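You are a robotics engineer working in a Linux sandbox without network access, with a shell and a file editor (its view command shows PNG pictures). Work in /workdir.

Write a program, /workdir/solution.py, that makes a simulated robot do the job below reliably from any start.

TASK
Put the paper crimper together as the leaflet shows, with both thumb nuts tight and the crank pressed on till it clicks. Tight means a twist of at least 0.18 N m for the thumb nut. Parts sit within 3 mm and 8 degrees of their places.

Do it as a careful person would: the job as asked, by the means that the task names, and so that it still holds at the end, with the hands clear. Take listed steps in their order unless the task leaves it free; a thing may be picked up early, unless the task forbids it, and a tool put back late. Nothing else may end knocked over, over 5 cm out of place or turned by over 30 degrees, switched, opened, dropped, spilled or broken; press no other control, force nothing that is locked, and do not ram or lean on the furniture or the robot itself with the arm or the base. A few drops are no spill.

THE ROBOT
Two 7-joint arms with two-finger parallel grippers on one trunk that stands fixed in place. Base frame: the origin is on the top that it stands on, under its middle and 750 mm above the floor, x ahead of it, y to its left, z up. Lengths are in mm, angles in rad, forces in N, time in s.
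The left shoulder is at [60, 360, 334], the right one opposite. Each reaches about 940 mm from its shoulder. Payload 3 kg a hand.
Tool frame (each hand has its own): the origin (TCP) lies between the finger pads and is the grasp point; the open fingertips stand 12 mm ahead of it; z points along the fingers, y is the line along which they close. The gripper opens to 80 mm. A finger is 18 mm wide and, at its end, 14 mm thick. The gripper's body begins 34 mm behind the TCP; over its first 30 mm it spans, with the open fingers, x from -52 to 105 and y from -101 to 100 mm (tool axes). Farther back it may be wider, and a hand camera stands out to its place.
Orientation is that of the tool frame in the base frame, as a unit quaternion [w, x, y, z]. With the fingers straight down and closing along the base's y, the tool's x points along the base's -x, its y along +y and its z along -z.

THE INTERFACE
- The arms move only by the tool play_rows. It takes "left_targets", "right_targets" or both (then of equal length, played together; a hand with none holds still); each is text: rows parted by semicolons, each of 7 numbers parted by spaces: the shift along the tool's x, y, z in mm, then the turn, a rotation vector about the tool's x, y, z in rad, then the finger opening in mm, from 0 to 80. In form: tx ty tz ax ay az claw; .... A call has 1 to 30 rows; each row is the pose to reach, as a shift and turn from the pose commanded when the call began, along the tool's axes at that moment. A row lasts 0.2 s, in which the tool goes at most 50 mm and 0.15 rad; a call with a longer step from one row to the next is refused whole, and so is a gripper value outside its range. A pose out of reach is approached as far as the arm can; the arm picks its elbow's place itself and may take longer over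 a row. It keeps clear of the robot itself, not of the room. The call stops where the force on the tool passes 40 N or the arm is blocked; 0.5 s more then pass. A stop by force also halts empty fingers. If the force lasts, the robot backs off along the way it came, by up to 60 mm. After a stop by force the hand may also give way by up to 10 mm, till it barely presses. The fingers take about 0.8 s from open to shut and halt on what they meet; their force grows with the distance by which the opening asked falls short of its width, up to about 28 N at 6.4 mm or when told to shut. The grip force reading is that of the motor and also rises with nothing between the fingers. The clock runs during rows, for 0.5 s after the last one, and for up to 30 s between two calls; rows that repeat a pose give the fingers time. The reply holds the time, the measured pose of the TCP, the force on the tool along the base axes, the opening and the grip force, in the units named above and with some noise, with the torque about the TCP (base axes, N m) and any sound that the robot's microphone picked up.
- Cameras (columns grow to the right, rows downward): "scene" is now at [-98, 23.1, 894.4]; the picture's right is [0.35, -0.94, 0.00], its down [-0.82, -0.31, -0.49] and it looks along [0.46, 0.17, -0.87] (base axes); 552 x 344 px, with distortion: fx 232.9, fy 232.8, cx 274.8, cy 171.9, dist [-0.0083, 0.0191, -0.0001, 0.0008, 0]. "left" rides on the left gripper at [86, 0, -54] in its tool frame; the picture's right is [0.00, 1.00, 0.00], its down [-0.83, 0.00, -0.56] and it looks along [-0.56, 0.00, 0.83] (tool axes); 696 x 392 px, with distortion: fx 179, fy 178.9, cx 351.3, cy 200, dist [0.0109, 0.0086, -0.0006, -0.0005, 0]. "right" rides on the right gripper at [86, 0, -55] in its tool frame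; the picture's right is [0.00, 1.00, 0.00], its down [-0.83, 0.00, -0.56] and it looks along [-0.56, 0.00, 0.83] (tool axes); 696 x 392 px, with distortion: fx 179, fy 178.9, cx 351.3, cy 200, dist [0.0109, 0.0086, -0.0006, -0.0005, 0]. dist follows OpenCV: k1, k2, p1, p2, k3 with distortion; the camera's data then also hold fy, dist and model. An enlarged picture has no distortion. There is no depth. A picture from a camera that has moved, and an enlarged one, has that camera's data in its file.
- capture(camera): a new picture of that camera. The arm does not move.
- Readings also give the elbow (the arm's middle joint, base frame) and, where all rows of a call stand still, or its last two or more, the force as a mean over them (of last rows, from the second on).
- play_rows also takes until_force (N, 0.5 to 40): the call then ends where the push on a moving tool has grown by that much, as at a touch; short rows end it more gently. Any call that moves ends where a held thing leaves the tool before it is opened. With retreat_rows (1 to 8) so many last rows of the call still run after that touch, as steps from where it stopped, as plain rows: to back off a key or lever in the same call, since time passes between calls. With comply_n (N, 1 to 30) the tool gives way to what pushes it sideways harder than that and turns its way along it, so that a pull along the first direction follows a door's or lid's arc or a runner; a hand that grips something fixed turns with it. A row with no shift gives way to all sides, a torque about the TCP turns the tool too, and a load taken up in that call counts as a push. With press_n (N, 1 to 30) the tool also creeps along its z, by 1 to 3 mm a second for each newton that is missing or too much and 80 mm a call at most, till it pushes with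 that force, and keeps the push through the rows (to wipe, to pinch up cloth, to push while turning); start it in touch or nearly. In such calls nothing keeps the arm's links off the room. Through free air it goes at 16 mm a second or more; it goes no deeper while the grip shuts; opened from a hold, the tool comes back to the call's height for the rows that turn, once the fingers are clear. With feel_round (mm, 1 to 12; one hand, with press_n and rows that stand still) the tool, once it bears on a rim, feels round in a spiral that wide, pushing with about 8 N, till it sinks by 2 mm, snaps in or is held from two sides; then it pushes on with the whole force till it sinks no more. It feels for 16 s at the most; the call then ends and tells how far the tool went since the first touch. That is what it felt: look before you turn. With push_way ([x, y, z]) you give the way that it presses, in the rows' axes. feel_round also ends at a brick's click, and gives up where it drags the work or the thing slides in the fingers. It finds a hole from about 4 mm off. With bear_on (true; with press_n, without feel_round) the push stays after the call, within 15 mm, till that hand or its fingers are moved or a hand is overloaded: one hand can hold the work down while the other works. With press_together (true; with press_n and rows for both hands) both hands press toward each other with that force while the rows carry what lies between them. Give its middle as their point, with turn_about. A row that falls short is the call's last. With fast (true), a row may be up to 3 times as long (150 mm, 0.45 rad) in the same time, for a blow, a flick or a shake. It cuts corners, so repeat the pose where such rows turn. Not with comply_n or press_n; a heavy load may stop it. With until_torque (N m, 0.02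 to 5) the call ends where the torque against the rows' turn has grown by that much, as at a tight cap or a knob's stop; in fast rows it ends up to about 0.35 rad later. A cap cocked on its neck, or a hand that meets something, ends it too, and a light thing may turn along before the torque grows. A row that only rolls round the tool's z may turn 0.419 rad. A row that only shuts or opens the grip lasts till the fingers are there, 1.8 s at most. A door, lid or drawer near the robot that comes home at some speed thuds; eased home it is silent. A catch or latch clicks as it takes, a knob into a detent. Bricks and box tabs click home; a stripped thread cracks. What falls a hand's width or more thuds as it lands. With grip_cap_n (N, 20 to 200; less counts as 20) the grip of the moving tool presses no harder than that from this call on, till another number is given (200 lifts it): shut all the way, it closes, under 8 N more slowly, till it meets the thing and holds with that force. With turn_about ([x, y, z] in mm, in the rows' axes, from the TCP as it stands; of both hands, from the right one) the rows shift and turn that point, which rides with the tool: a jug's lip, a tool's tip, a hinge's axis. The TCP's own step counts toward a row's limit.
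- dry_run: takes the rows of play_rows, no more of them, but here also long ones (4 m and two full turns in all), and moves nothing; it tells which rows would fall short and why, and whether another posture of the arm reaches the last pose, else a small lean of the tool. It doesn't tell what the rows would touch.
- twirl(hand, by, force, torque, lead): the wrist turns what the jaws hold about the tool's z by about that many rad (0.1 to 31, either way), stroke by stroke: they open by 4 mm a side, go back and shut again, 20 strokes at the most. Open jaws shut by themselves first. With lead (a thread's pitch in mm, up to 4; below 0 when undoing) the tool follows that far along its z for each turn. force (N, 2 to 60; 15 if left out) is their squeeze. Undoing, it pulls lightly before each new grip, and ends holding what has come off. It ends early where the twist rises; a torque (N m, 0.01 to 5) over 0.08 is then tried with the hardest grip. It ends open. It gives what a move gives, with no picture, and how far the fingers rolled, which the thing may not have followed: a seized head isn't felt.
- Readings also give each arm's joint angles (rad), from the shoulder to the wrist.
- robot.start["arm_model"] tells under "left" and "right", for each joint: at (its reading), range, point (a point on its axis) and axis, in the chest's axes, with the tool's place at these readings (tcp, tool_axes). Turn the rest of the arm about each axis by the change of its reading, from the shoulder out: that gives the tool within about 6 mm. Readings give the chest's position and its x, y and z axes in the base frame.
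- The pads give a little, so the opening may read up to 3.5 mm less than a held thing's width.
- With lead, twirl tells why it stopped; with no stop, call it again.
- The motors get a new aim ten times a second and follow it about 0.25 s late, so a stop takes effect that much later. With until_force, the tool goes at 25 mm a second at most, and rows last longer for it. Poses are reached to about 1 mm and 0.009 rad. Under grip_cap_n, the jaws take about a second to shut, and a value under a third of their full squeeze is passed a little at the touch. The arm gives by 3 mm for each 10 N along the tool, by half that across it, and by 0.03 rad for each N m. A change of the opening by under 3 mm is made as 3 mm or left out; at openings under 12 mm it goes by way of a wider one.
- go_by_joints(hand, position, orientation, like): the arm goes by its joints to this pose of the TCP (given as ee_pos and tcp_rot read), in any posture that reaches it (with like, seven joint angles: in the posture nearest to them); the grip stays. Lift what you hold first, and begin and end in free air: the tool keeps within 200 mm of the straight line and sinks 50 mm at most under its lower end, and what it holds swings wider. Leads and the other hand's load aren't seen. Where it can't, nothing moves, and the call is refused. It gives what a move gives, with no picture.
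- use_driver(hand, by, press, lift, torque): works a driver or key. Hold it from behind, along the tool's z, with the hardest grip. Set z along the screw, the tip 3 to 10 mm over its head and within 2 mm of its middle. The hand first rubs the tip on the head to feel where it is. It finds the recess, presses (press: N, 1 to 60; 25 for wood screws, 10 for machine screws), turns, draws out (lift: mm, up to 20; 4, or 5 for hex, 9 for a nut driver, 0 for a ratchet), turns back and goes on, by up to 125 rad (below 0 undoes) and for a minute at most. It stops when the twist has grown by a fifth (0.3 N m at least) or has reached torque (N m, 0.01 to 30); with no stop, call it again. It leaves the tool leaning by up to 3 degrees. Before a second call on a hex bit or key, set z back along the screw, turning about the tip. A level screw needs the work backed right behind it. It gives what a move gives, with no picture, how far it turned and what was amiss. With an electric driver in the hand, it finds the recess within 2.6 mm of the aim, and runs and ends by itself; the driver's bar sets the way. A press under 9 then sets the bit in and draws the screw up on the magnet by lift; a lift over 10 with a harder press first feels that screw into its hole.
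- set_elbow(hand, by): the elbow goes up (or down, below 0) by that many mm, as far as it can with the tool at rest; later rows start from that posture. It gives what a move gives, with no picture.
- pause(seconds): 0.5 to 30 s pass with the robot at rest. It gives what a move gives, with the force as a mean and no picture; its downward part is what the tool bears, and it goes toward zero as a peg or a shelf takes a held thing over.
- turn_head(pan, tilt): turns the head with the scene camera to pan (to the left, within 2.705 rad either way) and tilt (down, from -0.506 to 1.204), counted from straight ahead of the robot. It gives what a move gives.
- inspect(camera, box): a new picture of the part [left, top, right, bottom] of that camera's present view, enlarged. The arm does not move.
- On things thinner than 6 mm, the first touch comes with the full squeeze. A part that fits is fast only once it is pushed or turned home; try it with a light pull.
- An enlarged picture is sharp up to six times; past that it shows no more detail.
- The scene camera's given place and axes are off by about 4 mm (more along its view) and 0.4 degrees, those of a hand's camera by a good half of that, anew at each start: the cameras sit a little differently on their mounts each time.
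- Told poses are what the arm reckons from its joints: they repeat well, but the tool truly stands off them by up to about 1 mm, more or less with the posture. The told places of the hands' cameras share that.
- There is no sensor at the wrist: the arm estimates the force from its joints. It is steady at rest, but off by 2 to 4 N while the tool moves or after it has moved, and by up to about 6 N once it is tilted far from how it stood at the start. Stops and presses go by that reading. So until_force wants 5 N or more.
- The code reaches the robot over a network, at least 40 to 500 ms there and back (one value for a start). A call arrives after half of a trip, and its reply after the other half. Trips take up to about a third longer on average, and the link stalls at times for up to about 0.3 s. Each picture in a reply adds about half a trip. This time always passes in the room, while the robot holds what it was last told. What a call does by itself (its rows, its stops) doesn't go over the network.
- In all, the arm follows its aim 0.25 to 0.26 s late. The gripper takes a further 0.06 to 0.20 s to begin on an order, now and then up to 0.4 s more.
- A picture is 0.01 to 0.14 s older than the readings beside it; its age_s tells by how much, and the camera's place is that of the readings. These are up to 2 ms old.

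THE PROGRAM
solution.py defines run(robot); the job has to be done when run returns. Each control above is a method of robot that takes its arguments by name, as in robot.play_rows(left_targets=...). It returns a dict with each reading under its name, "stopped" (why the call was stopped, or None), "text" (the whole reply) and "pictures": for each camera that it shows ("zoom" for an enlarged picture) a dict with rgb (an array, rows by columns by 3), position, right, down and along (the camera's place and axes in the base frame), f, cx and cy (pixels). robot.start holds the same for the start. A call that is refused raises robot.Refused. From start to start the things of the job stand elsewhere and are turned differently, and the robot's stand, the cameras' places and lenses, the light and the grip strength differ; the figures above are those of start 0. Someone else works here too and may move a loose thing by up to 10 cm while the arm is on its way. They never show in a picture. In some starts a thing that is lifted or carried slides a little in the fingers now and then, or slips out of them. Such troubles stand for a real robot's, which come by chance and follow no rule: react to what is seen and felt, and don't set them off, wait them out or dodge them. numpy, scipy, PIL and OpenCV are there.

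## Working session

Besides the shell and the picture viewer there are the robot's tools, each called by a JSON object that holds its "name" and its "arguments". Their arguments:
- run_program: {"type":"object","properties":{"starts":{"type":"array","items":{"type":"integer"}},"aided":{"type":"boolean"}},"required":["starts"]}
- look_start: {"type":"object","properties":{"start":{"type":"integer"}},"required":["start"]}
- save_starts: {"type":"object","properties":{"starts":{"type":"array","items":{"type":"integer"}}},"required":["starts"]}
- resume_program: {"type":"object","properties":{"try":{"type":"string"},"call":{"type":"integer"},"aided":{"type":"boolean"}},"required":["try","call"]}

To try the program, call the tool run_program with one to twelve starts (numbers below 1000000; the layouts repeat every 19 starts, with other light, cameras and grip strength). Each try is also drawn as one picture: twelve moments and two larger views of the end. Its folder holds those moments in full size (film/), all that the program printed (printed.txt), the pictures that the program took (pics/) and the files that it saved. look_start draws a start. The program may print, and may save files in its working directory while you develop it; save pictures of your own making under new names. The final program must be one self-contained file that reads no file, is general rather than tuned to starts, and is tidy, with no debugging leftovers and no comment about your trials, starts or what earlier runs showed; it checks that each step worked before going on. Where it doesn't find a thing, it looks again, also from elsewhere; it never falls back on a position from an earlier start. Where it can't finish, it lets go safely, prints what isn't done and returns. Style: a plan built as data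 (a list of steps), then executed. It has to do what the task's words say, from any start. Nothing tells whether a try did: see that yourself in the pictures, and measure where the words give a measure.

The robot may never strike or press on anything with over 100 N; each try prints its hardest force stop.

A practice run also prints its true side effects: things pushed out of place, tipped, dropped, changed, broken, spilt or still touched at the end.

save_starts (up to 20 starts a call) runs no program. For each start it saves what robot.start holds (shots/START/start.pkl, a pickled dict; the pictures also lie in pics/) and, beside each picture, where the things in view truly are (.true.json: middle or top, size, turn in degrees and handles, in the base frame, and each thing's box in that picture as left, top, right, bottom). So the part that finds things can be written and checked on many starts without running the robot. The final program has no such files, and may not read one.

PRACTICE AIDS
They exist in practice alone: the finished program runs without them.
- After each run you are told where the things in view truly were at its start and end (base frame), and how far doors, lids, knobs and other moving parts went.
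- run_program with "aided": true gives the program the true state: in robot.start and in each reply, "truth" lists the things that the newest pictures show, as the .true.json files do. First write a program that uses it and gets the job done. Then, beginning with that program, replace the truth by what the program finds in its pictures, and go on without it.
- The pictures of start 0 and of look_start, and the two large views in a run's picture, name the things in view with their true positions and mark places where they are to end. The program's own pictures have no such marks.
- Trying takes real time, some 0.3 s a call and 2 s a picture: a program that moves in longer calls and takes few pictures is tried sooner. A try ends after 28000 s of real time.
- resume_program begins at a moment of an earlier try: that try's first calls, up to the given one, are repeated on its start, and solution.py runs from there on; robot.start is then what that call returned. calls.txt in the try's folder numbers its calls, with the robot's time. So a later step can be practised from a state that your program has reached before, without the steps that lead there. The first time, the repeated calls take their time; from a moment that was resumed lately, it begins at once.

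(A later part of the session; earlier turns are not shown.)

```bash
cd /workdir && sed -n 320,370p src/70_job.py; cat src/60_plan.py
```

```text
                return grasp
        raise Setback(f'the {thing.kind} could not be approached')

    def close_in(self, arm, tool, free):
        """Advances along the fingers to a pose; the last mm, from `free` on, by touch."""
        arm.move(tool @ shift(z=-free))
        arm.move(tool, step=4.5, until_force=TOUCH)
        if norm((arm.tool - tool)[:3, 3]) > 2.5:
            raise Setback('the fingers met something on their way')

    def take(self, thing, grasp):
        arm, uncant = grasp.arm, turn('x', -grasp.grip.cant)
        self.close_in(arm, grasp.tool, 55)
        if not -4 < arm.set_fingers(0) - grasp.grip.width < 2.5 + abs(grasp.grip.cant):
            raise Setback(f'the fingers did not close on the {thing.kind}')
        self.group(thing).remove(thing)
        arm.load, arm.taken_from, seat, thing.seat = thing, grasp.place, thing.seat, None
        self.link.sounds.clear()
        arm.hold = inv(arm.tool @ uncant) @ grasp.place
        arm.hold[1, 3] = inv(grasp.grip.tool)[1, 3]
        if seat is None:
            arm.move(shift(z=20) @ arm.aim, step=8)
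        elif not self.comes_off(arm):
            self.let_go(arm, self.base.pose @ seat)
            raise Setback(f'the {thing.kind} is caught on the base')
        self.rise(arm)

    def comes_off(self, arm):
        """Draws the load off the base with a light pull; one that is caught stays where it is."""
        here = arm.aim
        if arm.move(shift(z=20) @ here, step=2, until_force=TOUCH):
            return True
        arm.move(here)
        return False

    def let_go(self, arm, seat=None):
        """Opens the fingers a little and draws them back; the load may drop onto a seat."""
        thing, arm.load = arm.load, None
        if thing and seat is not None:
            thing.rivals, thing.pose = [inv(seat) @ thing.pose], seat
            thing.seat, thing.placed = inv(self.base.pose) @ seat, False
        if thing:
            self.group(thing).append(thing)
        if arm.opening == 0 and arm.read('width') > 4:
            arm.set_fingers(arm.read('width') + FINGER_PLAY + 2)
        if arm.tool[2, 3] < CARRY_HEIGHT + 20:
            arm.move(arm.aim @ shift(z=-25), step=12)
            self.rise(arm)

    def most_promising(self, room, paths, opening, kind, places, x):
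        """The way among the paths that leaves a part best placed for going on the base at x."""


# ---------------------------------------------------------------- choosing ways for the arms

Way = namedtuple('Way', 'cost index goal posture')
NO_WAY = Way(np.inf, None, None, None)
FLOOR_GAP = 1.0


def balls(points, radius):
    return np.c_[points, np.broadcast_to(radius, len(points))]


def limb_balls(chain, postures):
    """Balls that fill the arm from the elbow to the hand, for each posture."""
    tools, joints, _ = chain.forward(postures)
    elbow, wrist = joints[:, 3], joints[:, 4]
    stem = [tools[:, :3, 3] - back * tools[:, :3, 2] for back in (140, 190, 240)]
    centres = [elbow + (wrist - elbow) * share for share in (0, 0.25, 0.5, 0.75, 1)] + stem
    radii = np.tile([70, 62, 58, 55, 62, 50, 50, 50], (len(postures), 1))
    return np.dstack([np.stack(centres, 1), radii])


def thing_balls(thing):
    if thing.kind in SLABS:
        return balls(thing.skin[thing.shape.skin[:, 2] > SLABS[thing.kind][2] + 1], 0)
    if thing.kind != 'leaflet':
        return balls(thing.skin, 0)
    # What stands behind the leaflet's line is not surveyed, so that line is kept as a wall.
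    wall = [(x, 56, z) for x in span(-620, 620, 22) for z in span(0, 200, 22) if abs(x) > 210]
    return np.vstack([balls(thing.skin, 3), balls(carry(upright(thing.pose), wall), 10)])


class Room:
    """What an arm has to keep clear of: the things, the robot's columns and the parked arm."""

    def __init__(self, arm, other, things, shunned):
        self.arm, self.things, self.shunned = arm, things, shunned
        foot = other.chain.points[0] * [1, 1, 0]
        heights = span(0, 620, 25)
        column = balls(foot + np.outer(heights, UP), np.interp(heights, (200, 350), (100, 114)))
        self.own_column = column[heights < 334] * [1, -1, 1, 1]
        self.balls = np.vstack([balls(np.outer(span(0, 850, 30), UP), 65), column,
                                limb_balls(other.chain, PARKED[None])[0] + [0, 0, 0, 30],
                                *map(thing_balls, things)])

    def floor_gap(self, points):
        low = points[points[:, 2] < points[:, 2].min() + PLATE_TOP]
        return (low[:, 2] - floor_height(self.things, low, grow=1.5)).min()

    def bulk_gap(self, shape, T):
        """The least distance from a shape's boxes and rods to anything but the floor."""
        every = np.vstack([self.balls, self.own_column])
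        near = every[norm(every[:, :3] - carry(T, shape.middle), axis=1) - every[:, 3]
                     < shape.radius + 20]
        local, gap = carry(inv(T), near[:, :3]), 20.0
        beyond = [np.maximum(box[0::2] - local, local - box[1::2]) for box in shape.boxes]
        beyond += [np.c_[norm(local[:, :2] - (x, y), axis=1) - radius,
                         np.maximum(foot - local[:, 2], local[:, 2] - top)]
                   for x, y, radius, foot, top in shape.rods]
        for out in beyond:
            distance = norm(np.maximum(out, 0), axis=1) + np.minimum(out.max(1), 0) - near[:, 3]
            gap = distance.min(initial=gap)
        return gap

    def hand_gap(self, T, opening):
        hand = hand_shape(round(opening))
        if self.floor_gap(carry(T, hand.skin)) < FLOOR_GAP - 0.1:
            return -1.0
        return self.bulk_gap(hand, T)

    def crowding(self, points):
        """By how many mm things stand too near each point to leave room for a hand."""
        every = np.vstack([self.balls, self.own_column])
        every = every[every[:, 2] - every[:, 3] < 150]
        wanted = every[:, 3] + np.where(every[:, 2] + every[:, 3] > 50, 110, 60)
        return (wanted - cdist(points[:, :2], every[:, :2])).max(1)

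    def fits(self, shape, T):
        """Whether a thing could lie there, if only just."""
        return self.bulk_gap(shape, T) > -1 and self.floor_gap(carry(T, shape.skin)) > -4

    def load_gap(self, T):
        if not self.arm.load:
            return 20.0
        shape, place = self.arm.load.shape, T @ self.arm.hold
        return min(self.bulk_gap(shape, place), self.floor_gap(carry(place, shape.skin)))

    def limb_gap(self, posture):
        limb = limb_balls(self.arm.chain, posture[None])[0]
        gaps = cdist(limb[:, :3], self.balls[:, :3]) - limb[:, 3:] - self.balls[:, 3]
        return min(gaps.min(), (limb[:, 2] - limb[:, 3]).min())

    def gaps_along(self, postures, opening):
        """The clearances while the joints turn steadily from posture to posture."""
        steps = np.vstack([np.linspace(a, b, int(np.abs(b - a).max() / 0.08) + 2)
                           for a, b in zip(postures, postures[1:])])
        for T, posture in zip(self.arm.chain.forward(steps)[0], steps):
            yield min(self.hand_gap(T, opening), self.load_gap(T), self.limb_gap(posture))

    def route(self, start, end, opening):
        """The postures to pass on the shortest clear route from one to another, or None."""
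        between = np.linspace(start, end, 6)
        lifted = self.arm.chain.forward(between)[0]
        lifted[:, :3, 3] = np.clip(lifted[:, :3, 3] + 60 * UP, [250, -330, 220], [300, 330, 420])
        stops = np.array([(up, folded(q[0], q[6]))
                          for q, up in zip(between, self.arm.chain.solve(lifted, between, 14)[0])])
        early, late = np.vstack(stops[:3]), np.vstack(stops[3:])
        routes = [[], *([q] for q in (*early, *late)), *product(early, late)]
        routes.sort(key=lambda vias: np.abs(np.diff([start, *vias, end], axis=0)).max(1).sum()
                    + 0.4 * len(vias))
        at_ends = min(min(self.gaps_along([q, q], opening)) for q in (start, end))
        for need in (min(15, at_ends - 1), min(5, at_ends - 3)):
            for vias in routes:
                if all(gap >= need for gap in self.gaps_along([start, *vias, end], opening)):
                    return vias
        return None

    def postures(self, paths, seeds):
        """For each path and seed: the postures along it and their room to the joints' ends."""
        chain, count = self.arm.chain, len(seeds)
        q, postures, rooms = np.tile(seeds, (len(paths), 1)), [], []
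        for goals in np.repeat(paths, count, 0).swapaxes(0, 1):
            q, room = chain.solve(goals, q, 14 if postures else 36)
            postures.append(q)
            rooms.append(room)
        return (np.stack(postures, 1).reshape(len(paths), count, -1, 7),
                np.min(rooms, 0).reshape(len(paths), count))

    def best(self, paths, opening, costs=0.0, seeds=None):
        """The easiest of the paths. Each lists tool poses, from the innermost to its entry."""
        paths = np.array(paths)
        gaps = np.array([self.path_gap(path, opening) for path in paths])
        costs = costs + 0.25 * np.maximum(8 - gaps, 0) + [self.shuns(path[-1]) for path in paths]
        kept = np.flatnonzero(gaps > 0.7)
        if not len(kept):
            return NO_WAY
        if seeds is None:
            out = paths[kept[0], 0, :3, 3] - self.arm.chain.points[0]
            swing = np.arctan2(out[1], out[0]) * self.arm.chain.axes[0, 2]
            seeds = [[swing, 0, 0, 2.2, twisted, 1, roll]
                     for twisted in (0, -1.5, 1.5) for roll in (-2.6, -0.8, 1)]
        postures, rooms = self.postures(paths[kept], seeds)
        entry = postures[:, :, -1]
        costs = (costs[kept, None] + 2.5 * np.maximum(1 - rooms, 0)
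                 + np.abs(entry) @ [0, 0, 0.2, 0, 0.1, 0, 0]
                 + 0.04 * np.abs(entry - self.arm.posture).max(2))
        costs[rooms < 0.15] = np.inf
        best = NO_WAY
        for at in zip(*np.unravel_index(costs.argsort(None), costs.shape)):
            if costs[at] >= best.cost:
                break
            gap = min(map(self.limb_gap, postures[at]))
            cost = costs[at] + 0.05 * max(25 - gap, 0)
            if gap > 3 and cost < best.cost:
                best = Way(cost, kept[at[0]], paths[kept[at[0]], -1], entry[at])
        return best

    def path_gap(self, path, opening):
        gap = self.load_gap(path[-1])
        for T in path:
            gap = gap if gap <= 0 else min(gap, self.hand_gap(T, opening))
        return gap

    def shuns(self, goal):
        """How much a goal is like one that the arm has failed to reach."""
        misses = [inv(T) @ goal for side, T in self.shunned if side == self.arm.side]
        return sum(5 if norm(untwist(miss)[3:]) < 0.35 else 1.5 for miss in misses
                   if norm(carry(miss, [0, 0, -200]) + [0, 0, 200]) < 35)

    def over_floor(self, T, opening, most):
        """The tool pose, raised a little if its fingers would touch the floor."""
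        lack = FLOOR_GAP - self.floor_gap(carry(T, hand_shape(round(opening)).skin))
        return shift(z=np.clip(lack, 0, most)) @ T


# ---------------------------------------------------------------- how the parts are held and seated

Grip = namedtuple('Grip', 'tool width cost cant spare', defaults=(0, 3.5))
Grip.__doc__ = """The tool's pose in the part's frame, and the part's width between the fingers.

With a `cant` the hand comes leaning toward one finger, and the part rights itself between the pads.
The grip still holds when the floor keeps the fingers `spare` mm higher.
"""
Part = namedtuple('Part', 'turns spins grips tilts contact guided seat home phase')
Part.__doc__ = """How a kind of part is handled; the heights are those of its foot over the table.

`turns` leave it looking the same, and it may go on turned by any of `spins`. It can be put down on
the table at any of the `tilts`. Coming down on the base, it may first touch at `contact`, can be
let go from `guided` on, and is at rest at `seat`; it counts as placed under `home`. Its x axis
then points `phase` degrees from the base's.
"""


def spins(step):
    return [turn('z', angle) for angle in np.arange(0, 359, step)]


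def either_way_up(turns, height):
    return turns + [shift(z=height) @ turn('x', 180) @ T for T in turns]


def grip(point, width, pitch=0, depth=0.0, azimuth=0.0, cant=0, cost=0.0):
    """The tool aims at a point of the part, and its TCP stops `depth` short of it."""
    return Grip(downward(point, azimuth, pitch) @ shift(z=-depth), width,
                cost + (abs(pitch) / 25) ** 0.5 + abs(cant) / 10, cant)


def floor_depth(slant, radius):
    """How short the TCP must stop of a lying cylinder's axis for the fingers to clear the floor."""
    slant = np.radians(slant)
    return max(PAD_TIP + PAD_HALF * np.tan(slant) - (radius - FLOOR_GAP - 0.3) / np.cos(slant), 0)


def side_grip(point, radius, pitch, azimuth=0.0, cost=0.0):
    """Across a cylinder that lies on its side."""
    return grip(point, 2 * radius, pitch, floor_depth(90 - abs(pitch), radius), azimuth, cost=cost)


def flat_grips(point, width, radius, ups, closings):
    """On two flat faces of a part that lies with one of `ups` up: good for moving it elsewhere."""
    return [Grip(pose(point) @ up @ downward((0, 0, 0), closing, slant)
                 @ shift(z=-floor_depth(abs(slant), radius)),
                 width, cost=1.5 + abs(slant) / 40, spare=7.5)
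            for up, closing, slant in product(ups, closings, (0, 25, -15))]


def crank_grips(pitch, azimuth):
    """On the knob and on the hub of a crank that lies flat; one finger just clears its arm."""
    slant = np.radians(90 - abs(pitch))
    beyond = PAD_TIP - floor_depth(90 - abs(pitch), 8)
    knob = 28 + beyond * np.sin(slant) + PAD_HALF * np.cos(slant)
    hub = 17.7 - 5.3 * np.tan(slant) - PAD_HALF / np.cos(slant)
    return [side_grip((KNOB_X, 0, knob), 8, pitch, azimuth),
            side_grip((0, 0, hub), 9, pitch, azimuth, cost=0.3)]


def upside_down_grip(height, width, slant):
    """With the pads' lowest corners on a part that lies on its head, to turn it onto its rim."""
    tool = downward((0, 0, height - FLOOR_GAP), 0, 180 + slant)
    return Grip(tool @ shift(x=np.sign(slant) * PAD_HALF, z=-PAD_TIP), width, 3 if slant else 5)


SIDE_PITCHES = (65, 78, 90, -45, -60, -75)
ON_TEETH, BETWEEN_TEETH = 90, 90 + TOOTH / 2
FLAT = [turn('x', 90), turn('x', -90)]
ROLLER_GRIPS = ([grip((0, 0, 33), 46, p, min(1 + abs(p) / 5, 6), BETWEEN_TEETH, cant)
                 for p in (0, 18, -18, 27, -27, -36) for cant in (0, 10, -10)]
                + [grip((0, 0, 27), 48, p, 6, ON_TEETH, cost=0.3)
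                   for p in (-33, -40, -60, -110, 60, 68, 90, 125, 150)]
                + flat_grips((0, -19, 18), 36, 24, FLAT[:1], (0,)))
SLEEVE_GRIPS = ([grip((0, 0, 33 - abs(p) / 8), 18, p) for p in (0, 25, -25)]
                + [side_grip((0, 0, 27), 9, p) for p in SIDE_PITCHES]
                + flat_grips((0, 0, 19.5), 39, 9, [turn('y', 90)], [90]))
BRIDGE_GRIPS = [grip((x, 0, 4), 28, p, 10.5, cant=cant, cost=x / 30)
                for x, p, cant in product((0, 43), (0, 15, -15), (0, 10, -10))]
NUT_GRIPS = ([grip((0, 0, 9.5), 27, p, 7.5)
              for p in (0, 18, -18, 28, -28, 40, -35, 52, *SIDE_PITCHES, 105, 120, -90, -105)]
             + [upside_down_grip(14, 27, slant) for slant in (-28, 0, 52)])
CRANK_GRIPS = ([grip((0, 0, 24), 18, azimuth=a) for a in (0, 180)]
               + [grip((KNOB_X, 0, 42), 16, p, azimuth=a, cost=1.5)
                  for p in (0, 30, -30) for a in (0, 180)]
               + [held_by for p in SIDE_PITCHES for a in (90, -90) for held_by in crank_grips(p, a)]
               + flat_grips((0, 0, 13), 26, 9, FLAT, (0, 180))
               + flat_grips((KNOB_X, 0, 33.2), 29.5, 8, FLAT, (0, 180))
               + flat_grips((16.5, 0, 22), 51, 8, FLAT, (90, -90)))

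ROLLER = Part(spins(TOOTH), spins(TOOTH), ROLLER_GRIPS, (0, 90, -90), 35, 27, 16.1, 18.3, 0)
PARTS = {
    'idler roller': ROLLER,
    'drive roller': ROLLER._replace(contact=52.1, phase=TOOTH / 2),
    'sleeve': Part(either_way_up(spins(15), 39), spins(15), SLEEVE_GRIPS, (0,),
                   75, 60, 15.5, 17.7, 0),
    'bridge': Part(either_way_up(spins(180), 8), spins(180), BRIDGE_GRIPS, (0,),
                   79.3, 60, 54.5, 56.5, 0),
    'thumb nut': Part(spins(15), spins(15), NUT_GRIPS, (0, 98, -98), 75, 72, 70.7, 72.5, 0),
    'crank': Part(spins(360), spins(TOOTH), CRANK_GRIPS, (), 79.3, 75.5, 65.3, 77, TOOTH / 2),
}
FINGER_PLAY = 7
CARRY_HEIGHT = 100


def from_above(tool):
    """Whether the fingers point downward and close about level."""
    return tool[2, 2] < -0.5 and abs(tool[2, 1]) < 0.3


def way_to_pick(room, thing, held_by):
    """The way to take a thing with a grip, the tool's pose at the grasp, and the thing's."""
    opening = held_by.width + FINGER_PLAY
    places = [thing.pose @ T for T in PARTS[thing.kind].turns]
    places = [T for T in places if from_above(T @ held_by.tool)]
    grasps = [room.over_floor(T @ held_by.tool @ turn('x', held_by.cant), opening, held_by.spare)
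              for T in places]
    paths = [[T, shift(z=35) @ T, shift(z=CARRY_HEIGHT) @ T, T @ shift(z=-35), T @ shift(z=-95)]
             for T in grasps]
    raised = [(G - T @ held_by.tool)[2, 3] for G, T in zip(grasps, places)]
    way = room.best(paths, opening, 0.15 * np.array(raised)) if paths else NO_WAY
    return (way, None, None) if way is NO_WAY else (way, grasps[way.index], places[way.index])


def way_to_seat(room, kind, hold, width, seats):
    """The way to lower a held part onto one of its seats, and the part's pose when it is let go."""
    part, opening, tool = PARTS[kind], width + FINGER_PLAY, inv(hold)
    most, best = part.guided - part.seat, (NO_WAY, None)
    for least in span(0, most, 15) if most > 15 else [0]:
        if best[0].cost < 0.04 * least + 0.5:
            break
        drops = [next((drop for drop in span(least, most, 3)
                       if room.hand_gap(shift(z=drop) @ seat @ tool, opening) > 1.5), most)
                 for seat in seats]
        releases = [shift(z=drop) @ seat for drop, seat in zip(drops, seats)]
        paths = [[T @ tool, T @ tool @ shift(z=-25),
                  *(shift(z=share * (CARRY_HEIGHT - T[2, 3])) @ T @ tool for share in (0.5, 1))]
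                 for T in releases]
        way = room.best(paths, opening, 0.04 * np.array(drops))
        if way.cost < best[0].cost:
            best = way, releases[way.index]
    return best


def resting_places(room, thing, attitudes):
    """Poses of a thing on the freest level spots, for each attitude turned every way."""
    shape, rests, used = thing.shape, [], []
    spots = np.array([(x, y, 0) for x in span(170, 350, 15) for y in span(-260, 260, 15)])
    spots[:, 2] = floor_height(room.things, spots)
    spots = spots[spots[:, 2] < PLATE_TOP]
    for spot in spots[room.crowding(spots).argsort()]:
        if len(used) == 4 or any(norm(spot - other) < 60 for other in used):
            continue
        count = len(rests)
        for R in (spin @ pose(rotation=T[:3, :3]) for T in attitudes for spin in spins(45)):
            foot = np.r_[carry(R, shape.middle)[:2], carry(R, shape.skin)[:, 2].min() - 0.5]
            T = pose(spot - foot) @ R
            floors = [floor_height(room.things, carry(T, shape.skin), grow) for grow in (-8, 8)]
            if np.ptp(floors) == 0 and room.bulk_gap(shape, T) > 5:
                rests.append(T)
        if len(rests) > count:
            used.append(spot)
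    return rests


def shoves(room, thing):
    """Paths on which the shut fingers push a thing along, each with the poses that it passes."""
    tip = [*thing.middle[:2], (thing.skin[:, 2].min() + thing.middle[2]) / 2 + 3]
    for bearing, yaw, pitch in product(range(0, 360, 30), range(0, 360, 45), (0, -25, 25, 35, 45)):
        along = carry(turn('z', bearing), [1, 0, 0])
        at = room.over_floor(downward(tip, bearing + yaw, pitch) @ shift(z=-PAD_TIP), 0, 10)
        starts = (pose(-back * along) @ at for back in span(22, 62, 5))
        start = next((T for T in starts if room.hand_gap(T, 0) > 1.5), None)
        for length in (20, 50) if start is not None else ():
            stroke = [pose(share * (length + 4) * along) @ start for share in (1, 0.5, 0)]
            yield (stroke + [shift(z=35) @ start, shift(z=CARRY_HEIGHT) @ start],
                   [pose(way * along) @ thing.pose for way in span(10, length, 10)])


def way_to_look(room, point, rolls, height=100):
    """The way to hover over a point with room for the rolls, in degrees, of the hand."""
    pitches = np.repeat([0, 20, -20], 12)
    hovers = [downward(point, 30 * k, pitch) @ shift(z=-height) for k, pitch in enumerate(pitches)]
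    paths = [[T @ turn('z', roll) for roll in (*rolls[::-1], 0)] for T in hovers]
    return room.best(paths, 70, np.abs(pitches) / 20)
```

```bash
cd /workdir && cat src/10_geometry.py src/20_shapes.py src/30_vision.py
```

```text
"""Puts the paper crimper together with a two-armed robot.

The scene camera finds the parts by colour and outline; the hands' cameras then measure them
and the base from close by. Every grasp is chosen by reach and clearance, every insertion is
guarded by force, and every step is checked. PLAN, at the end, lists the steps.
"""
from collections import namedtuple
from functools import lru_cache
from itertools import product

import cv2
import numpy as np
from numpy.linalg import inv, norm
from scipy.spatial.distance import cdist
from scipy.spatial.transform import Rotation

UP = np.array([0.0, 0.0, 1.0])


# ---------------------------------------------------------------- poses (4 x 4, mm)

def pose(position=(0, 0, 0), rotation=np.eye(3)):
    T = np.eye(4)
    T[:3, :3], T[:3, 3] = rotation, position
    return T


def shift(x=0.0, y=0.0, z=0.0):
    return pose((x, y, z))


def turn(axis, degrees):
    return pose(rotation=Rotation.from_euler(axis, degrees, degrees=True).as_matrix())


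def twist(v):
    return pose(v[:3], Rotation.from_rotvec(v[3:]).as_matrix())


def untwist(T):
    return np.r_[T[:3, 3], Rotation.from_matrix(T[:3, :3]).as_rotvec()]


def carry(T, points):
    return np.asarray(points, float) @ T[:3, :3].T + T[:3, 3]


def heading(T):
    """Direction of the x axis seen from above, in degrees."""
    return np.degrees(np.arctan2(T[1, 0], T[0, 0]))


def lean(T):
    """Angle of the z axis from the vertical, in degrees."""
    return np.degrees(np.arccos(np.clip(T[2, 2], -1, 1)))


def wrap(angle, period=360.0):
    return (angle + period / 2) % period - period / 2


def downward(position, yaw, pitch=0.0):
    """Tool pose with the fingers down; a positive pitch raises the hand's camera."""
    return pose(position) @ turn('z', yaw) @ turn('y', 180 + pitch)


# ---------------------------------------------------------------- shapes of the things

def ring(x, y, z, radius, count=32):
    """Outline samples: rows of a point and the tangent there."""
    a = np.arange(count) * 2 * np.pi / count
    c, s, o = np.cos(a), np.sin(a), np.zeros(count)
    return np.c_[x + radius * c, y + radius * s, z + o, -s, c, o]


def line(a, b, count, spare=0.08):
    a, b = np.array(a, float), np.array(b, float)
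    along = np.linspace(spare, 1 - spare, count)[:, None]
    return np.c_[a + along * (b - a), np.tile((b - a) / norm(b - a), (count, 1))]


def polygon(corners, z, count, spare=0.08):
    return np.vstack([line([*a, z], [*b, z], count, spare)
                      for a, b in zip(corners, np.roll(corners, -1, 0))])


def rectangle(x0, x1, y0, y1, z, count):
    return polygon(np.array([[x0, y0], [x1, y0], [x1, y1], [x0, y1]]), z, count)


def span(a, b, pitch):
    return np.linspace(a, b, int(np.ceil(abs(b - a) / pitch)) + 1)


def hulls(rods=(), boxes=()):
    """Points that span each of the convex pieces."""
    pieces = [np.vstack([ring(x, y, z, radius, 16)[:, :3] for z in ends])
              for x, y, radius, *ends in rods]
    return pieces + [np.array(list(product(box[:2], box[2:4], box[4:]))) for box in boxes]


class Shape:
    """A rigid thing: its visible edges, and its bulk as upright rods and boxes.

    A rod is (x, y, radius, foot, top), a box (x0, x1, y0, y1, z0, z1).
    The sides of the rods in `smooth` show as straight edges.
    """

    def __init__(self, edges, rods=(), boxes=(), smooth=()):
        self.edges = np.vstack(edges)
        self.rods, self.boxes, self.smooth = list(rods), list(boxes), list(smooth)
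        self.hulls = hulls(self.rods, self.boxes)
        skin = [self.edges[:, :3]]
        for x, y, radius, foot, top in self.rods:
            count = int(radius * 1.5) + 4
            skin += [ring(x, y, z, radius, count)[:, :3] for z in span(foot, top, 7)]
        for x0, x1, y0, y1, z0, z1 in self.boxes:
            count = int(max(x1 - x0, y1 - y0) / 6) + 2
            skin += [rectangle(x0, x1, y0, y1, z, count)[:, :3] for z in (z0, z1)]
            skin.append([(x, y, z1) for x in span(x0, x1, 13) for y in span(y0, y1, 13)])
        self.skin = np.vstack(skin)
        self.middle = (self.skin.min(0) + self.skin.max(0)) / 2
        self.radius = norm(self.skin - self.middle, axis=1).max()

    def outline(self, eye):
        rows = [self.edges]
        for x, y, radius, foot, top in self.smooth:
            bearing = np.arctan2(eye[1] - y, eye[0] - x)
            half = np.arccos(min(radius / np.hypot(eye[0] - x, eye[1] - y), 1))
            for a in (bearing - half, bearing + half):
                at = x + radius * np.cos(a), y + radius * np.sin(a)
                rows.append(line([*at, foot], [*at, top], min(int((top - foot) / 2) + 2, 14)))
        return np.vstack(rows)

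    def hides(self, eye, points, grow):
        """Which points lie behind the bulk, grown by so many mm, seen from the eye."""
        ray = points - eye
        ray[np.abs(ray) < 1e-9] = 1e-9
        hidden = np.zeros(len(points), bool)
        for x, y, radius, foot, top in self.rods:
            off = eye[:2] - (x, y)
            a, b = (ray[:, :2] ** 2).sum(1), ray[:, :2] @ off
            root = np.sqrt(np.maximum(b * b - a * (off @ off - (radius + grow) ** 2), 0))
            ends = (np.array([[foot - grow], [top + grow]]) - eye[2]) / ray[:, 2]
            enter = np.maximum((-b - root) / a, ends.min(0))
            leave = np.minimum((-b + root) / a, ends.max(0))
            hidden |= (enter < leave) & (enter < 1) & (leave > 0)
        for box in self.boxes:
            low = (np.array(box[0::2]) - grow - eye) / ray
            high = (np.array(box[1::2]) + grow - eye) / ray
            enter, leave = np.minimum(low, high).max(1), np.maximum(low, high).min(1)
            hidden |= (enter < leave) & (enter < 1) & (leave > 0)
        return hidden


TEETH = 14
TOOTH = 360 / TEETH
PLATE_TOP, PIN_TOP, POST_TOP = 15.5, 35.0, 75.0
PIN_X, POST_X, KNOB_X = 21.3, 65.0, 35.2


def base_shape(straight_edges=True):
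    """The x axis points from the white pin to the pink one."""
    edges, rods = [], []
    for side in (-1, 1):
        edges += [ring(side * PIN_X, 0, PLATE_TOP + 0.05, 16.75, 40),
                  ring(side * PIN_X, 0, PLATE_TOP + 0.6, 8, 20),
                  ring(side * PIN_X, 0, PIN_TOP, 3, 20), ring(side * POST_X, 0, POST_TOP, 3, 32)]
        rods += [(side * PIN_X, 0, 4, PLATE_TOP + 1, PIN_TOP - 1),
                 (side * POST_X, 0, 4, PLATE_TOP + 1, POST_TOP - 1)]
    if straight_edges:
        edges += [rectangle(-82.1, 82.1, -42.2, 42.2, PLATE_TOP - 0.1, 16),
                  rectangle(-82.4, 82.4, -42.4, 42.4, 0.6, 16)]
    plate = (-82.1, 82.1, -42.2, 42.2, 0.6, PLATE_TOP - 0.1)
    return Shape(edges, rods, [plate], rods if straight_edges else ())


def roller_shape(height):
    """A tooth points along x."""
    corners = np.array([(r * np.cos(a + w / r), r * np.sin(a + w / r))
                        for a in np.radians(TOOTH * np.arange(TEETH))
                        for r, w in ((17.4, -2.7), (24, -1.05), (24, 1.05), (17.4, 2.7))])
    shaft = (0, 0, 4, 37, height - 1)
    edges = [polygon(corners, 36, 2, 0.3), polygon(corners, 0, 2, 0.3), ring(0, 0, height, 2.8, 16)]
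    return Shape(edges, [(0, 0, 22.5, 0.5, 35), (0, 0, 17.4, 0, 36), shaft], smooth=[shaft])


def sleeve_shape():
    body = (0, 0, 9.15, 0.5, 38.5)
    edges = [ring(0, 0, 0.5, 9.15), ring(0, 0, 38.5, 9.15), ring(0, 0, 0.3, 4.5, 20),
             ring(0, 0, 38.7, 4.5, 20)]
    return Shape(edges, [body], smooth=[body])


def bridge_shape():
    edges = [rectangle(-77.8, 77.8, -13.9, 13.9, z, 14) for z in (0.1, 7.9)]
    edges += [ring(x, 0, z, 4.7, 20) for x in (-POST_X, -PIN_X, PIN_X, POST_X) for z in (0.1, 7.9)]
    return Shape(edges, boxes=[(-77.8, 77.8, -13.9, 13.9, 0.1, 7.9)])


def nut_shape():
    wheel, boss = (0, 0, 14.3, 5.2, 13.9), (0, 0, 8, 0.2, 5.2)
    edges = [ring(0, 0, 13.9, 14.3, 48), ring(0, 0, 5.2, 14.3, 48), ring(0, 0, 0.2, 8, 24),
             ring(0, 0, 13.9, 4.4, 20), ring(0, 0, 0.2, 4.4, 20)]
    return Shape(edges, [wheel, boss], smooth=[wheel])


def crank_shape():
    """The hub stands on the origin, the arm runs along x to the knob."""
    hub, knob = (0, 0, 9, 0.5, 25.3), (KNOB_X, 0, 8, 32, 46)
    edges = [ring(0, 0, 0.3, 8.8), ring(0, 0, 14, 9), ring(0, 0, 25.7, 8.6),
             ring(KNOB_X, 0, 47.6, 7.1)]
    for z in (18.7, 25.2):
        edges += [line([10, y, z], [41.5, y, z], 10) for y in (-5.3, 5.3)]
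        edges.append(line([41.9, -5, z], [41.9, 5, z], 3))
    return Shape(edges, [hub, knob, (KNOB_X, 0, 5, 25.5, 32), (KNOB_X, 0, 7.1, 46, 47.6)],
                 [(0, 41.9, -5.3, 5.3, 18.7, 25.2)], [hub, knob])


def board_shape(pegs, blocks):
    edges = [rectangle(-90, 90, -100, 100, 5.8, 24)]
    edges += [ring(x, y, top, radius, 12) for x, y, radius, _, top in pegs]
    edges += [rectangle(*block[:4], block[5], 2) for block in blocks]
    return Shape(edges, pegs, [(-90, 90, -100, 100, 0, 5.8)] + blocks, pegs)


def leaflet_shape():
    """The sheet, with y running up from the middle of its foot."""
    return Shape([rectangle(-210, 210, 0, 297, 0, 60)], boxes=[(-210, 210, 0, 297, -4, 0)])


PAD_BACK, PAD_TIP, PAD_HALF = -5.0, 13.5, 9.0


@lru_cache(maxsize=None)
def finger_shape(opening):
    """The fingers and the gripper's body in the tool frame; the edges are those of the pads."""
    edges, boxes = [], [(-22, 22, -101, 101, -100, -34)]
    for side in (-1, 1):
        inner, outer = side * (opening / 2 + 1.5), side * (opening / 2 + 9.75)
        edges += [line([x, inner, z], [x, outer, z], 8, 0.15)
                  for x, z in ((8.85, PAD_BACK), (-8.85, PAD_BACK), (8.7, PAD_BACK + 15.5))]
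        edges.append(line([8.85, outer, PAD_BACK], [8.7, outer, PAD_BACK + 15.5], 12))
        for near, far, z0, z1 in ((0, 14, PAD_BACK, PAD_TIP), (8, 21, -16, PAD_BACK),
                                  (14, 28, -34, -14)):
            ys = sorted(side * (opening / 2 + y) for y in (near, far))
            boxes.append((-8.7, 8.7, *ys, z0, z1))
    return Shape(edges, boxes=boxes)


@lru_cache(maxsize=None)
def hand_shape(opening):
    """The fingers and the body, with the plug on one side of it and the camera on the other."""
    fingers = finger_shape(opening)
    return Shape([fingers.edges], boxes=fingers.boxes + [(-52, -20, -20, 20, -100, -48),
                                                         (20, 106, -35, 35, -100, -42)])


BASE_CIRCLES = base_shape(straight_edges=False)
TIP = Shape([ring(0, 0, 0, 2.9)], [(0, 0, 4, -10, -1)], smooth=[(0, 0, 4, -10, -1)])
SHAPES = {
    'base': base_shape(),
    'idler roller': roller_shape(48.2),
    'drive roller': roller_shape(63.2),
    'sleeve': sleeve_shape(),
    'bridge': bridge_shape(),
    'thumb nut': nut_shape(),
    'crank': crank_shape(),
    'leaflet': leaflet_shape(),
    'roller board': board_shape(
        [(x, -50.5, 3.4, 6, 21) for x in (-48, 48)],
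        [(x - 4, x + 4, y, y + 7, 6, 22) for x in (-40, 40) for y in (23, 60)]),
    'fittings board': board_shape(
        [(-50, -70, 3.2, 6, 22), (35, -70, 3.2, 6, 22), (-50, -3, 2.9, 6, 15),
         (35, -3, 2.9, 6, 15), (-35, 65, 3, 6, 18)], [(-5, 3, 59, 71, 6, 24)]),
}


class Assembly:
    """The shape of the base with the parts on it. Loose and toothed parts only hide the others."""

    def __init__(self, parts):
        base = SHAPES['base']
        self.middle, self.radius, self.skin = base.middle, base.radius, base.skin
        self.members = [(base, np.eye(4))] + [(part.shape, part.seat) for part in parts]
        self.showing = self.members[:1] + [
            (part.shape, part.seat) for part in parts
            if part.placed and part.kind in ('sleeve', 'bridge', 'thumb nut')]

    def outline(self, eye):
        outlines = [(shape.outline(carry(inv(T), eye)), T) for shape, T in self.showing]
        return np.vstack([np.c_[carry(T, rows[:, :3]), rows[:, 3:] @ T[:3, :3].T]
                          for rows, T in outlines])

    def hides(self, eye, points, grow):
        return np.any([shape.hides(carry(inv(T), eye), carry(inv(T), points), grow)
                       for shape, T in self.members], 0)

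# ---------------------------------------------------------------- fitting shapes to pictures

def camera_pose(picture):
    """The camera's x runs to the right, its y down and its z along the view."""
    axes = np.c_[picture['right'], picture['down'], picture['along']]
    return pose(picture['position'], Rotation.from_matrix(axes).as_matrix())


class View:
    """An undistorted picture, the pose of its camera, and what screens things from it."""

    def __init__(self, picture, offset=(0, 0, 0), mount_error=np.eye(4)):
        self.told = pose(offset) @ camera_pose(picture)
        self.pose = self.told @ mount_error
        self.f, self.centre = picture['f'], np.array([picture['cx'], picture['cy']])
        self.rgb = picture['rgb']
        self.size = np.array(self.rgb.shape[1::-1])
        lab = cv2.cvtColor(self.rgb.astype(np.float32) / 255, cv2.COLOR_RGB2Lab)
        self.lab = cv2.GaussianBlur(lab, (0, 0), 0.9) * np.float32([1, 1.3, 1.3])
        self.screens = []

    def project(self, points):
        d = (points - self.pose[:3, 3]) @ self.pose[:3, :3]
        return self.f * d[..., :2] / np.maximum(d[..., 2:], 1) + self.centre

    def holds(self, pixels):
        return ((pixels > 3) & (pixels < self.size - 4)).all(-1)

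    def seen(self, shape, T, around=()):
        """The outline points of a shape that show in the picture, their pixels and normals."""
        eye = self.pose[:3, 3]
        own = carry(inv(T), eye)
        rows = shape.outline(own)
        rows = rows[~shape.hides(own, rows[:, :3], -0.15)]
        points = carry(T, rows[:, :3])
        pixels = self.project(points)
        shown = self.holds(pixels)
        for other, place in [*around, *self.screens]:
            back = inv(place)
            shown &= ~other.hides(carry(back, eye), carry(back, points), 0.6)
        along = self.project(points + 0.05 * rows[:, 3:] @ T[:3, :3].T) - pixels
        normals = along[:, ::-1] * [-1, 1] / np.maximum(norm(along, axis=1), 1e-9)[:, None]
        return points[shown], pixels[shown], normals[shown]

    def nearest_edges(self, pixels, normals, reach):
        """Signed distance in pixels along each normal to the likeliest edge, and its contrast."""
        steps = np.arange(-np.ceil(reach) - 2, np.ceil(reach) + 3)
        rungs = pixels[:, None] + steps[:, None] * normals[:, None]
        aside = normals[:, None, ::-1] * [1, -1]
        profile = sum(sample(self.lab, rungs + k * aside) for k in (-1.2, 0, 1.2)) / 3
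        slope = norm(profile[:, 2:] - profile[:, :-2], axis=2) / 2
        before, at, after = slope[:, :-2], slope[:, 1:-1], slope[:, 2:]
        merit = (at >= before) * (at >= after) * np.sqrt(at) * np.exp(-(steps[2:-2] / reach) ** 2)
        best = np.arange(len(pixels)), merit.argmax(1)
        a, b, c = before[best], at[best], after[best]
        found = merit[best] > 0
        fine = found * 0.5 * (a - c) / np.minimum(a - 2 * b + c, -1e-6)
        return steps[2:-2][best[1]] + fine, b * found

    def misfit(self, shape, T, around, reach):
        """For each outline point: its place, its pull in mm, the pull's direction and weight."""
        points, pixels, normals = self.seen(shape, T, around)
        if not len(points):
            return points, np.zeros(0), points, np.zeros(0)
        scale = self.f / ((points - self.pose[:3, 3]) @ self.pose[:3, 2])
        reach = max(reach, 1.5 / scale.mean())
        off, contrast = self.nearest_edges(pixels, normals, min(reach * scale.mean(), 60))
        ways = np.c_[normals, -(normals * (pixels - self.centre)).sum(1) / self.f]
        pull = off / scale
        weight = np.clip((contrast - 0.6) / 1.6, 0, 1) / (1 + (2.5 * pull / reach) ** 2)
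        return points, pull, ways @ self.pose[:3, :3].T, weight


def sample(image, pixels):
    pixels = pixels.astype(np.float32)
    return cv2.remap(image, pixels[..., 0], pixels[..., 1], cv2.INTER_LINEAR,
                     borderMode=cv2.BORDER_REPLICATE)


def lever(points, ways, frame):
    """How far each point moves along its way for a small twist of the frame."""
    R = frame[:3, :3]
    return np.c_[ways @ R, np.cross(points - frame[:3, 3], ways) @ R]


def fit(views, shape, T, slack, around=(), reach=3.0, axes=np.eye(3)):
    """Pulls the shape's outline onto the edges in the views.

    `slack` tells how far T may be off: along the axes in mm, then about them in degrees.
    """
    stiffness = (0.6 / (np.array(slack) * [1, 1, 1, *np.radians([1, 1, 1])])) ** 2
    frame = pose(carry(T, shape.middle), axes)
    start, moved = inv(frame) @ T, np.zeros(6)
    for reach in np.geomspace(reach, 0.5, 8):
        A, b = np.diag(stiffness), -stiffness * moved
        for view in views:
            points, pull, ways, weight = view.misfit(shape, T, around, reach)
            J = lever(points, ways, frame @ pose(moved[:3]))
            A, b = A + J.T @ (J * weight[:, None]), b + J.T @ (weight * pull)
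        step = np.linalg.solve(A, b)
        moved = untwist(pose(moved[:3] + step[:3], (twist(step) @ twist(moved))[:3, :3]))
        T = frame @ twist(moved) @ start
    return T


def support(views, shape, T, around=()):
    """The share of the shape's outline that lies on edges in the views."""
    reach = 1.5 if isinstance(shape, Assembly) else 0.9
    weights = [view.misfit(shape, T, around, reach)[3] for view in views]
    return sum(w.sum() for w in weights) / max(sum(len(w) for w in weights), 25)


def scatter(T, radius, count=8):
    """The pose, shifted sideways in all directions."""
    return [pose(step) @ T for step in ring(0, 0, 0, radius, count)[:, :3]]


def sighting(view, base):
    """Where one view alone shows the base."""
    def best(starts, reach):
        fits = [fit([view], SHAPES['base'], T, [6, 6, 6, 0.03, 0.03, 5], (), reach) for T in starts]
        return max(fits, key=lambda T: support([view], SHAPES['base'], T))

    rough = best([base, *scatter(base, 8), *scatter(base, 16, 12)], 7)
    return best([shift(z=z) @ T for T in (rough, *scatter(rough, 4, 4)) for z in (-6, 0, 6)], 5)


def fit_mount(base_views, base, pad_view, pads):
    """How a hand's camera truly sits, from views of the base and of the hand's own pads.

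    At first the base is taken to lie on the table; the pads, once in reach, tell its height.
    """
    sightings = np.array([sighting(view, base) for view in base_views])
    design = np.vstack([np.c_[np.eye(3)[:, :2], -view.told[:3, :3]] for view in base_views])
    x, y, *displaced = np.linalg.lstsq(design, sightings[:, :3, 3].ravel(), rcond=None)[0]
    error, base = pose(displaced), pose((x, y, 0), sightings[0, :3, :3])
    for reach in np.geomspace(3, 0.5, 16):
        coarse = reach > 1.8
        stiffness = np.r_[1e-3, 1e-3, 1e4 if coarse else 0.3, 2e3, 2e3, 1e-3, [0.1] * 3, [2e4] * 3]
        A, b = np.diag(stiffness), np.zeros(12)
        b[6:] = -stiffness[6:] * untwist(error)
        shape = SHAPES['base'] if coarse else BASE_CIRCLES
        subjects = [(view, shape, base, 1) for view in base_views]
        for view, shape, T, loose in subjects + [(pad_view, *pads, 0)] * (not coarse):
            view.pose = view.told @ error
            points, pull, ways, weight = view.misfit(shape, T, (), reach)
            J = np.c_[loose * lever(points, ways, base), -lever(points, ways, view.pose)]
            A, b = A + J.T @ (J * weight[:, None]), b + J.T @ (weight * pull)
        step = np.linalg.solve(A, b)
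        base, error = base @ twist(step[:6]), error @ twist(step[6:])
    return error, base
```

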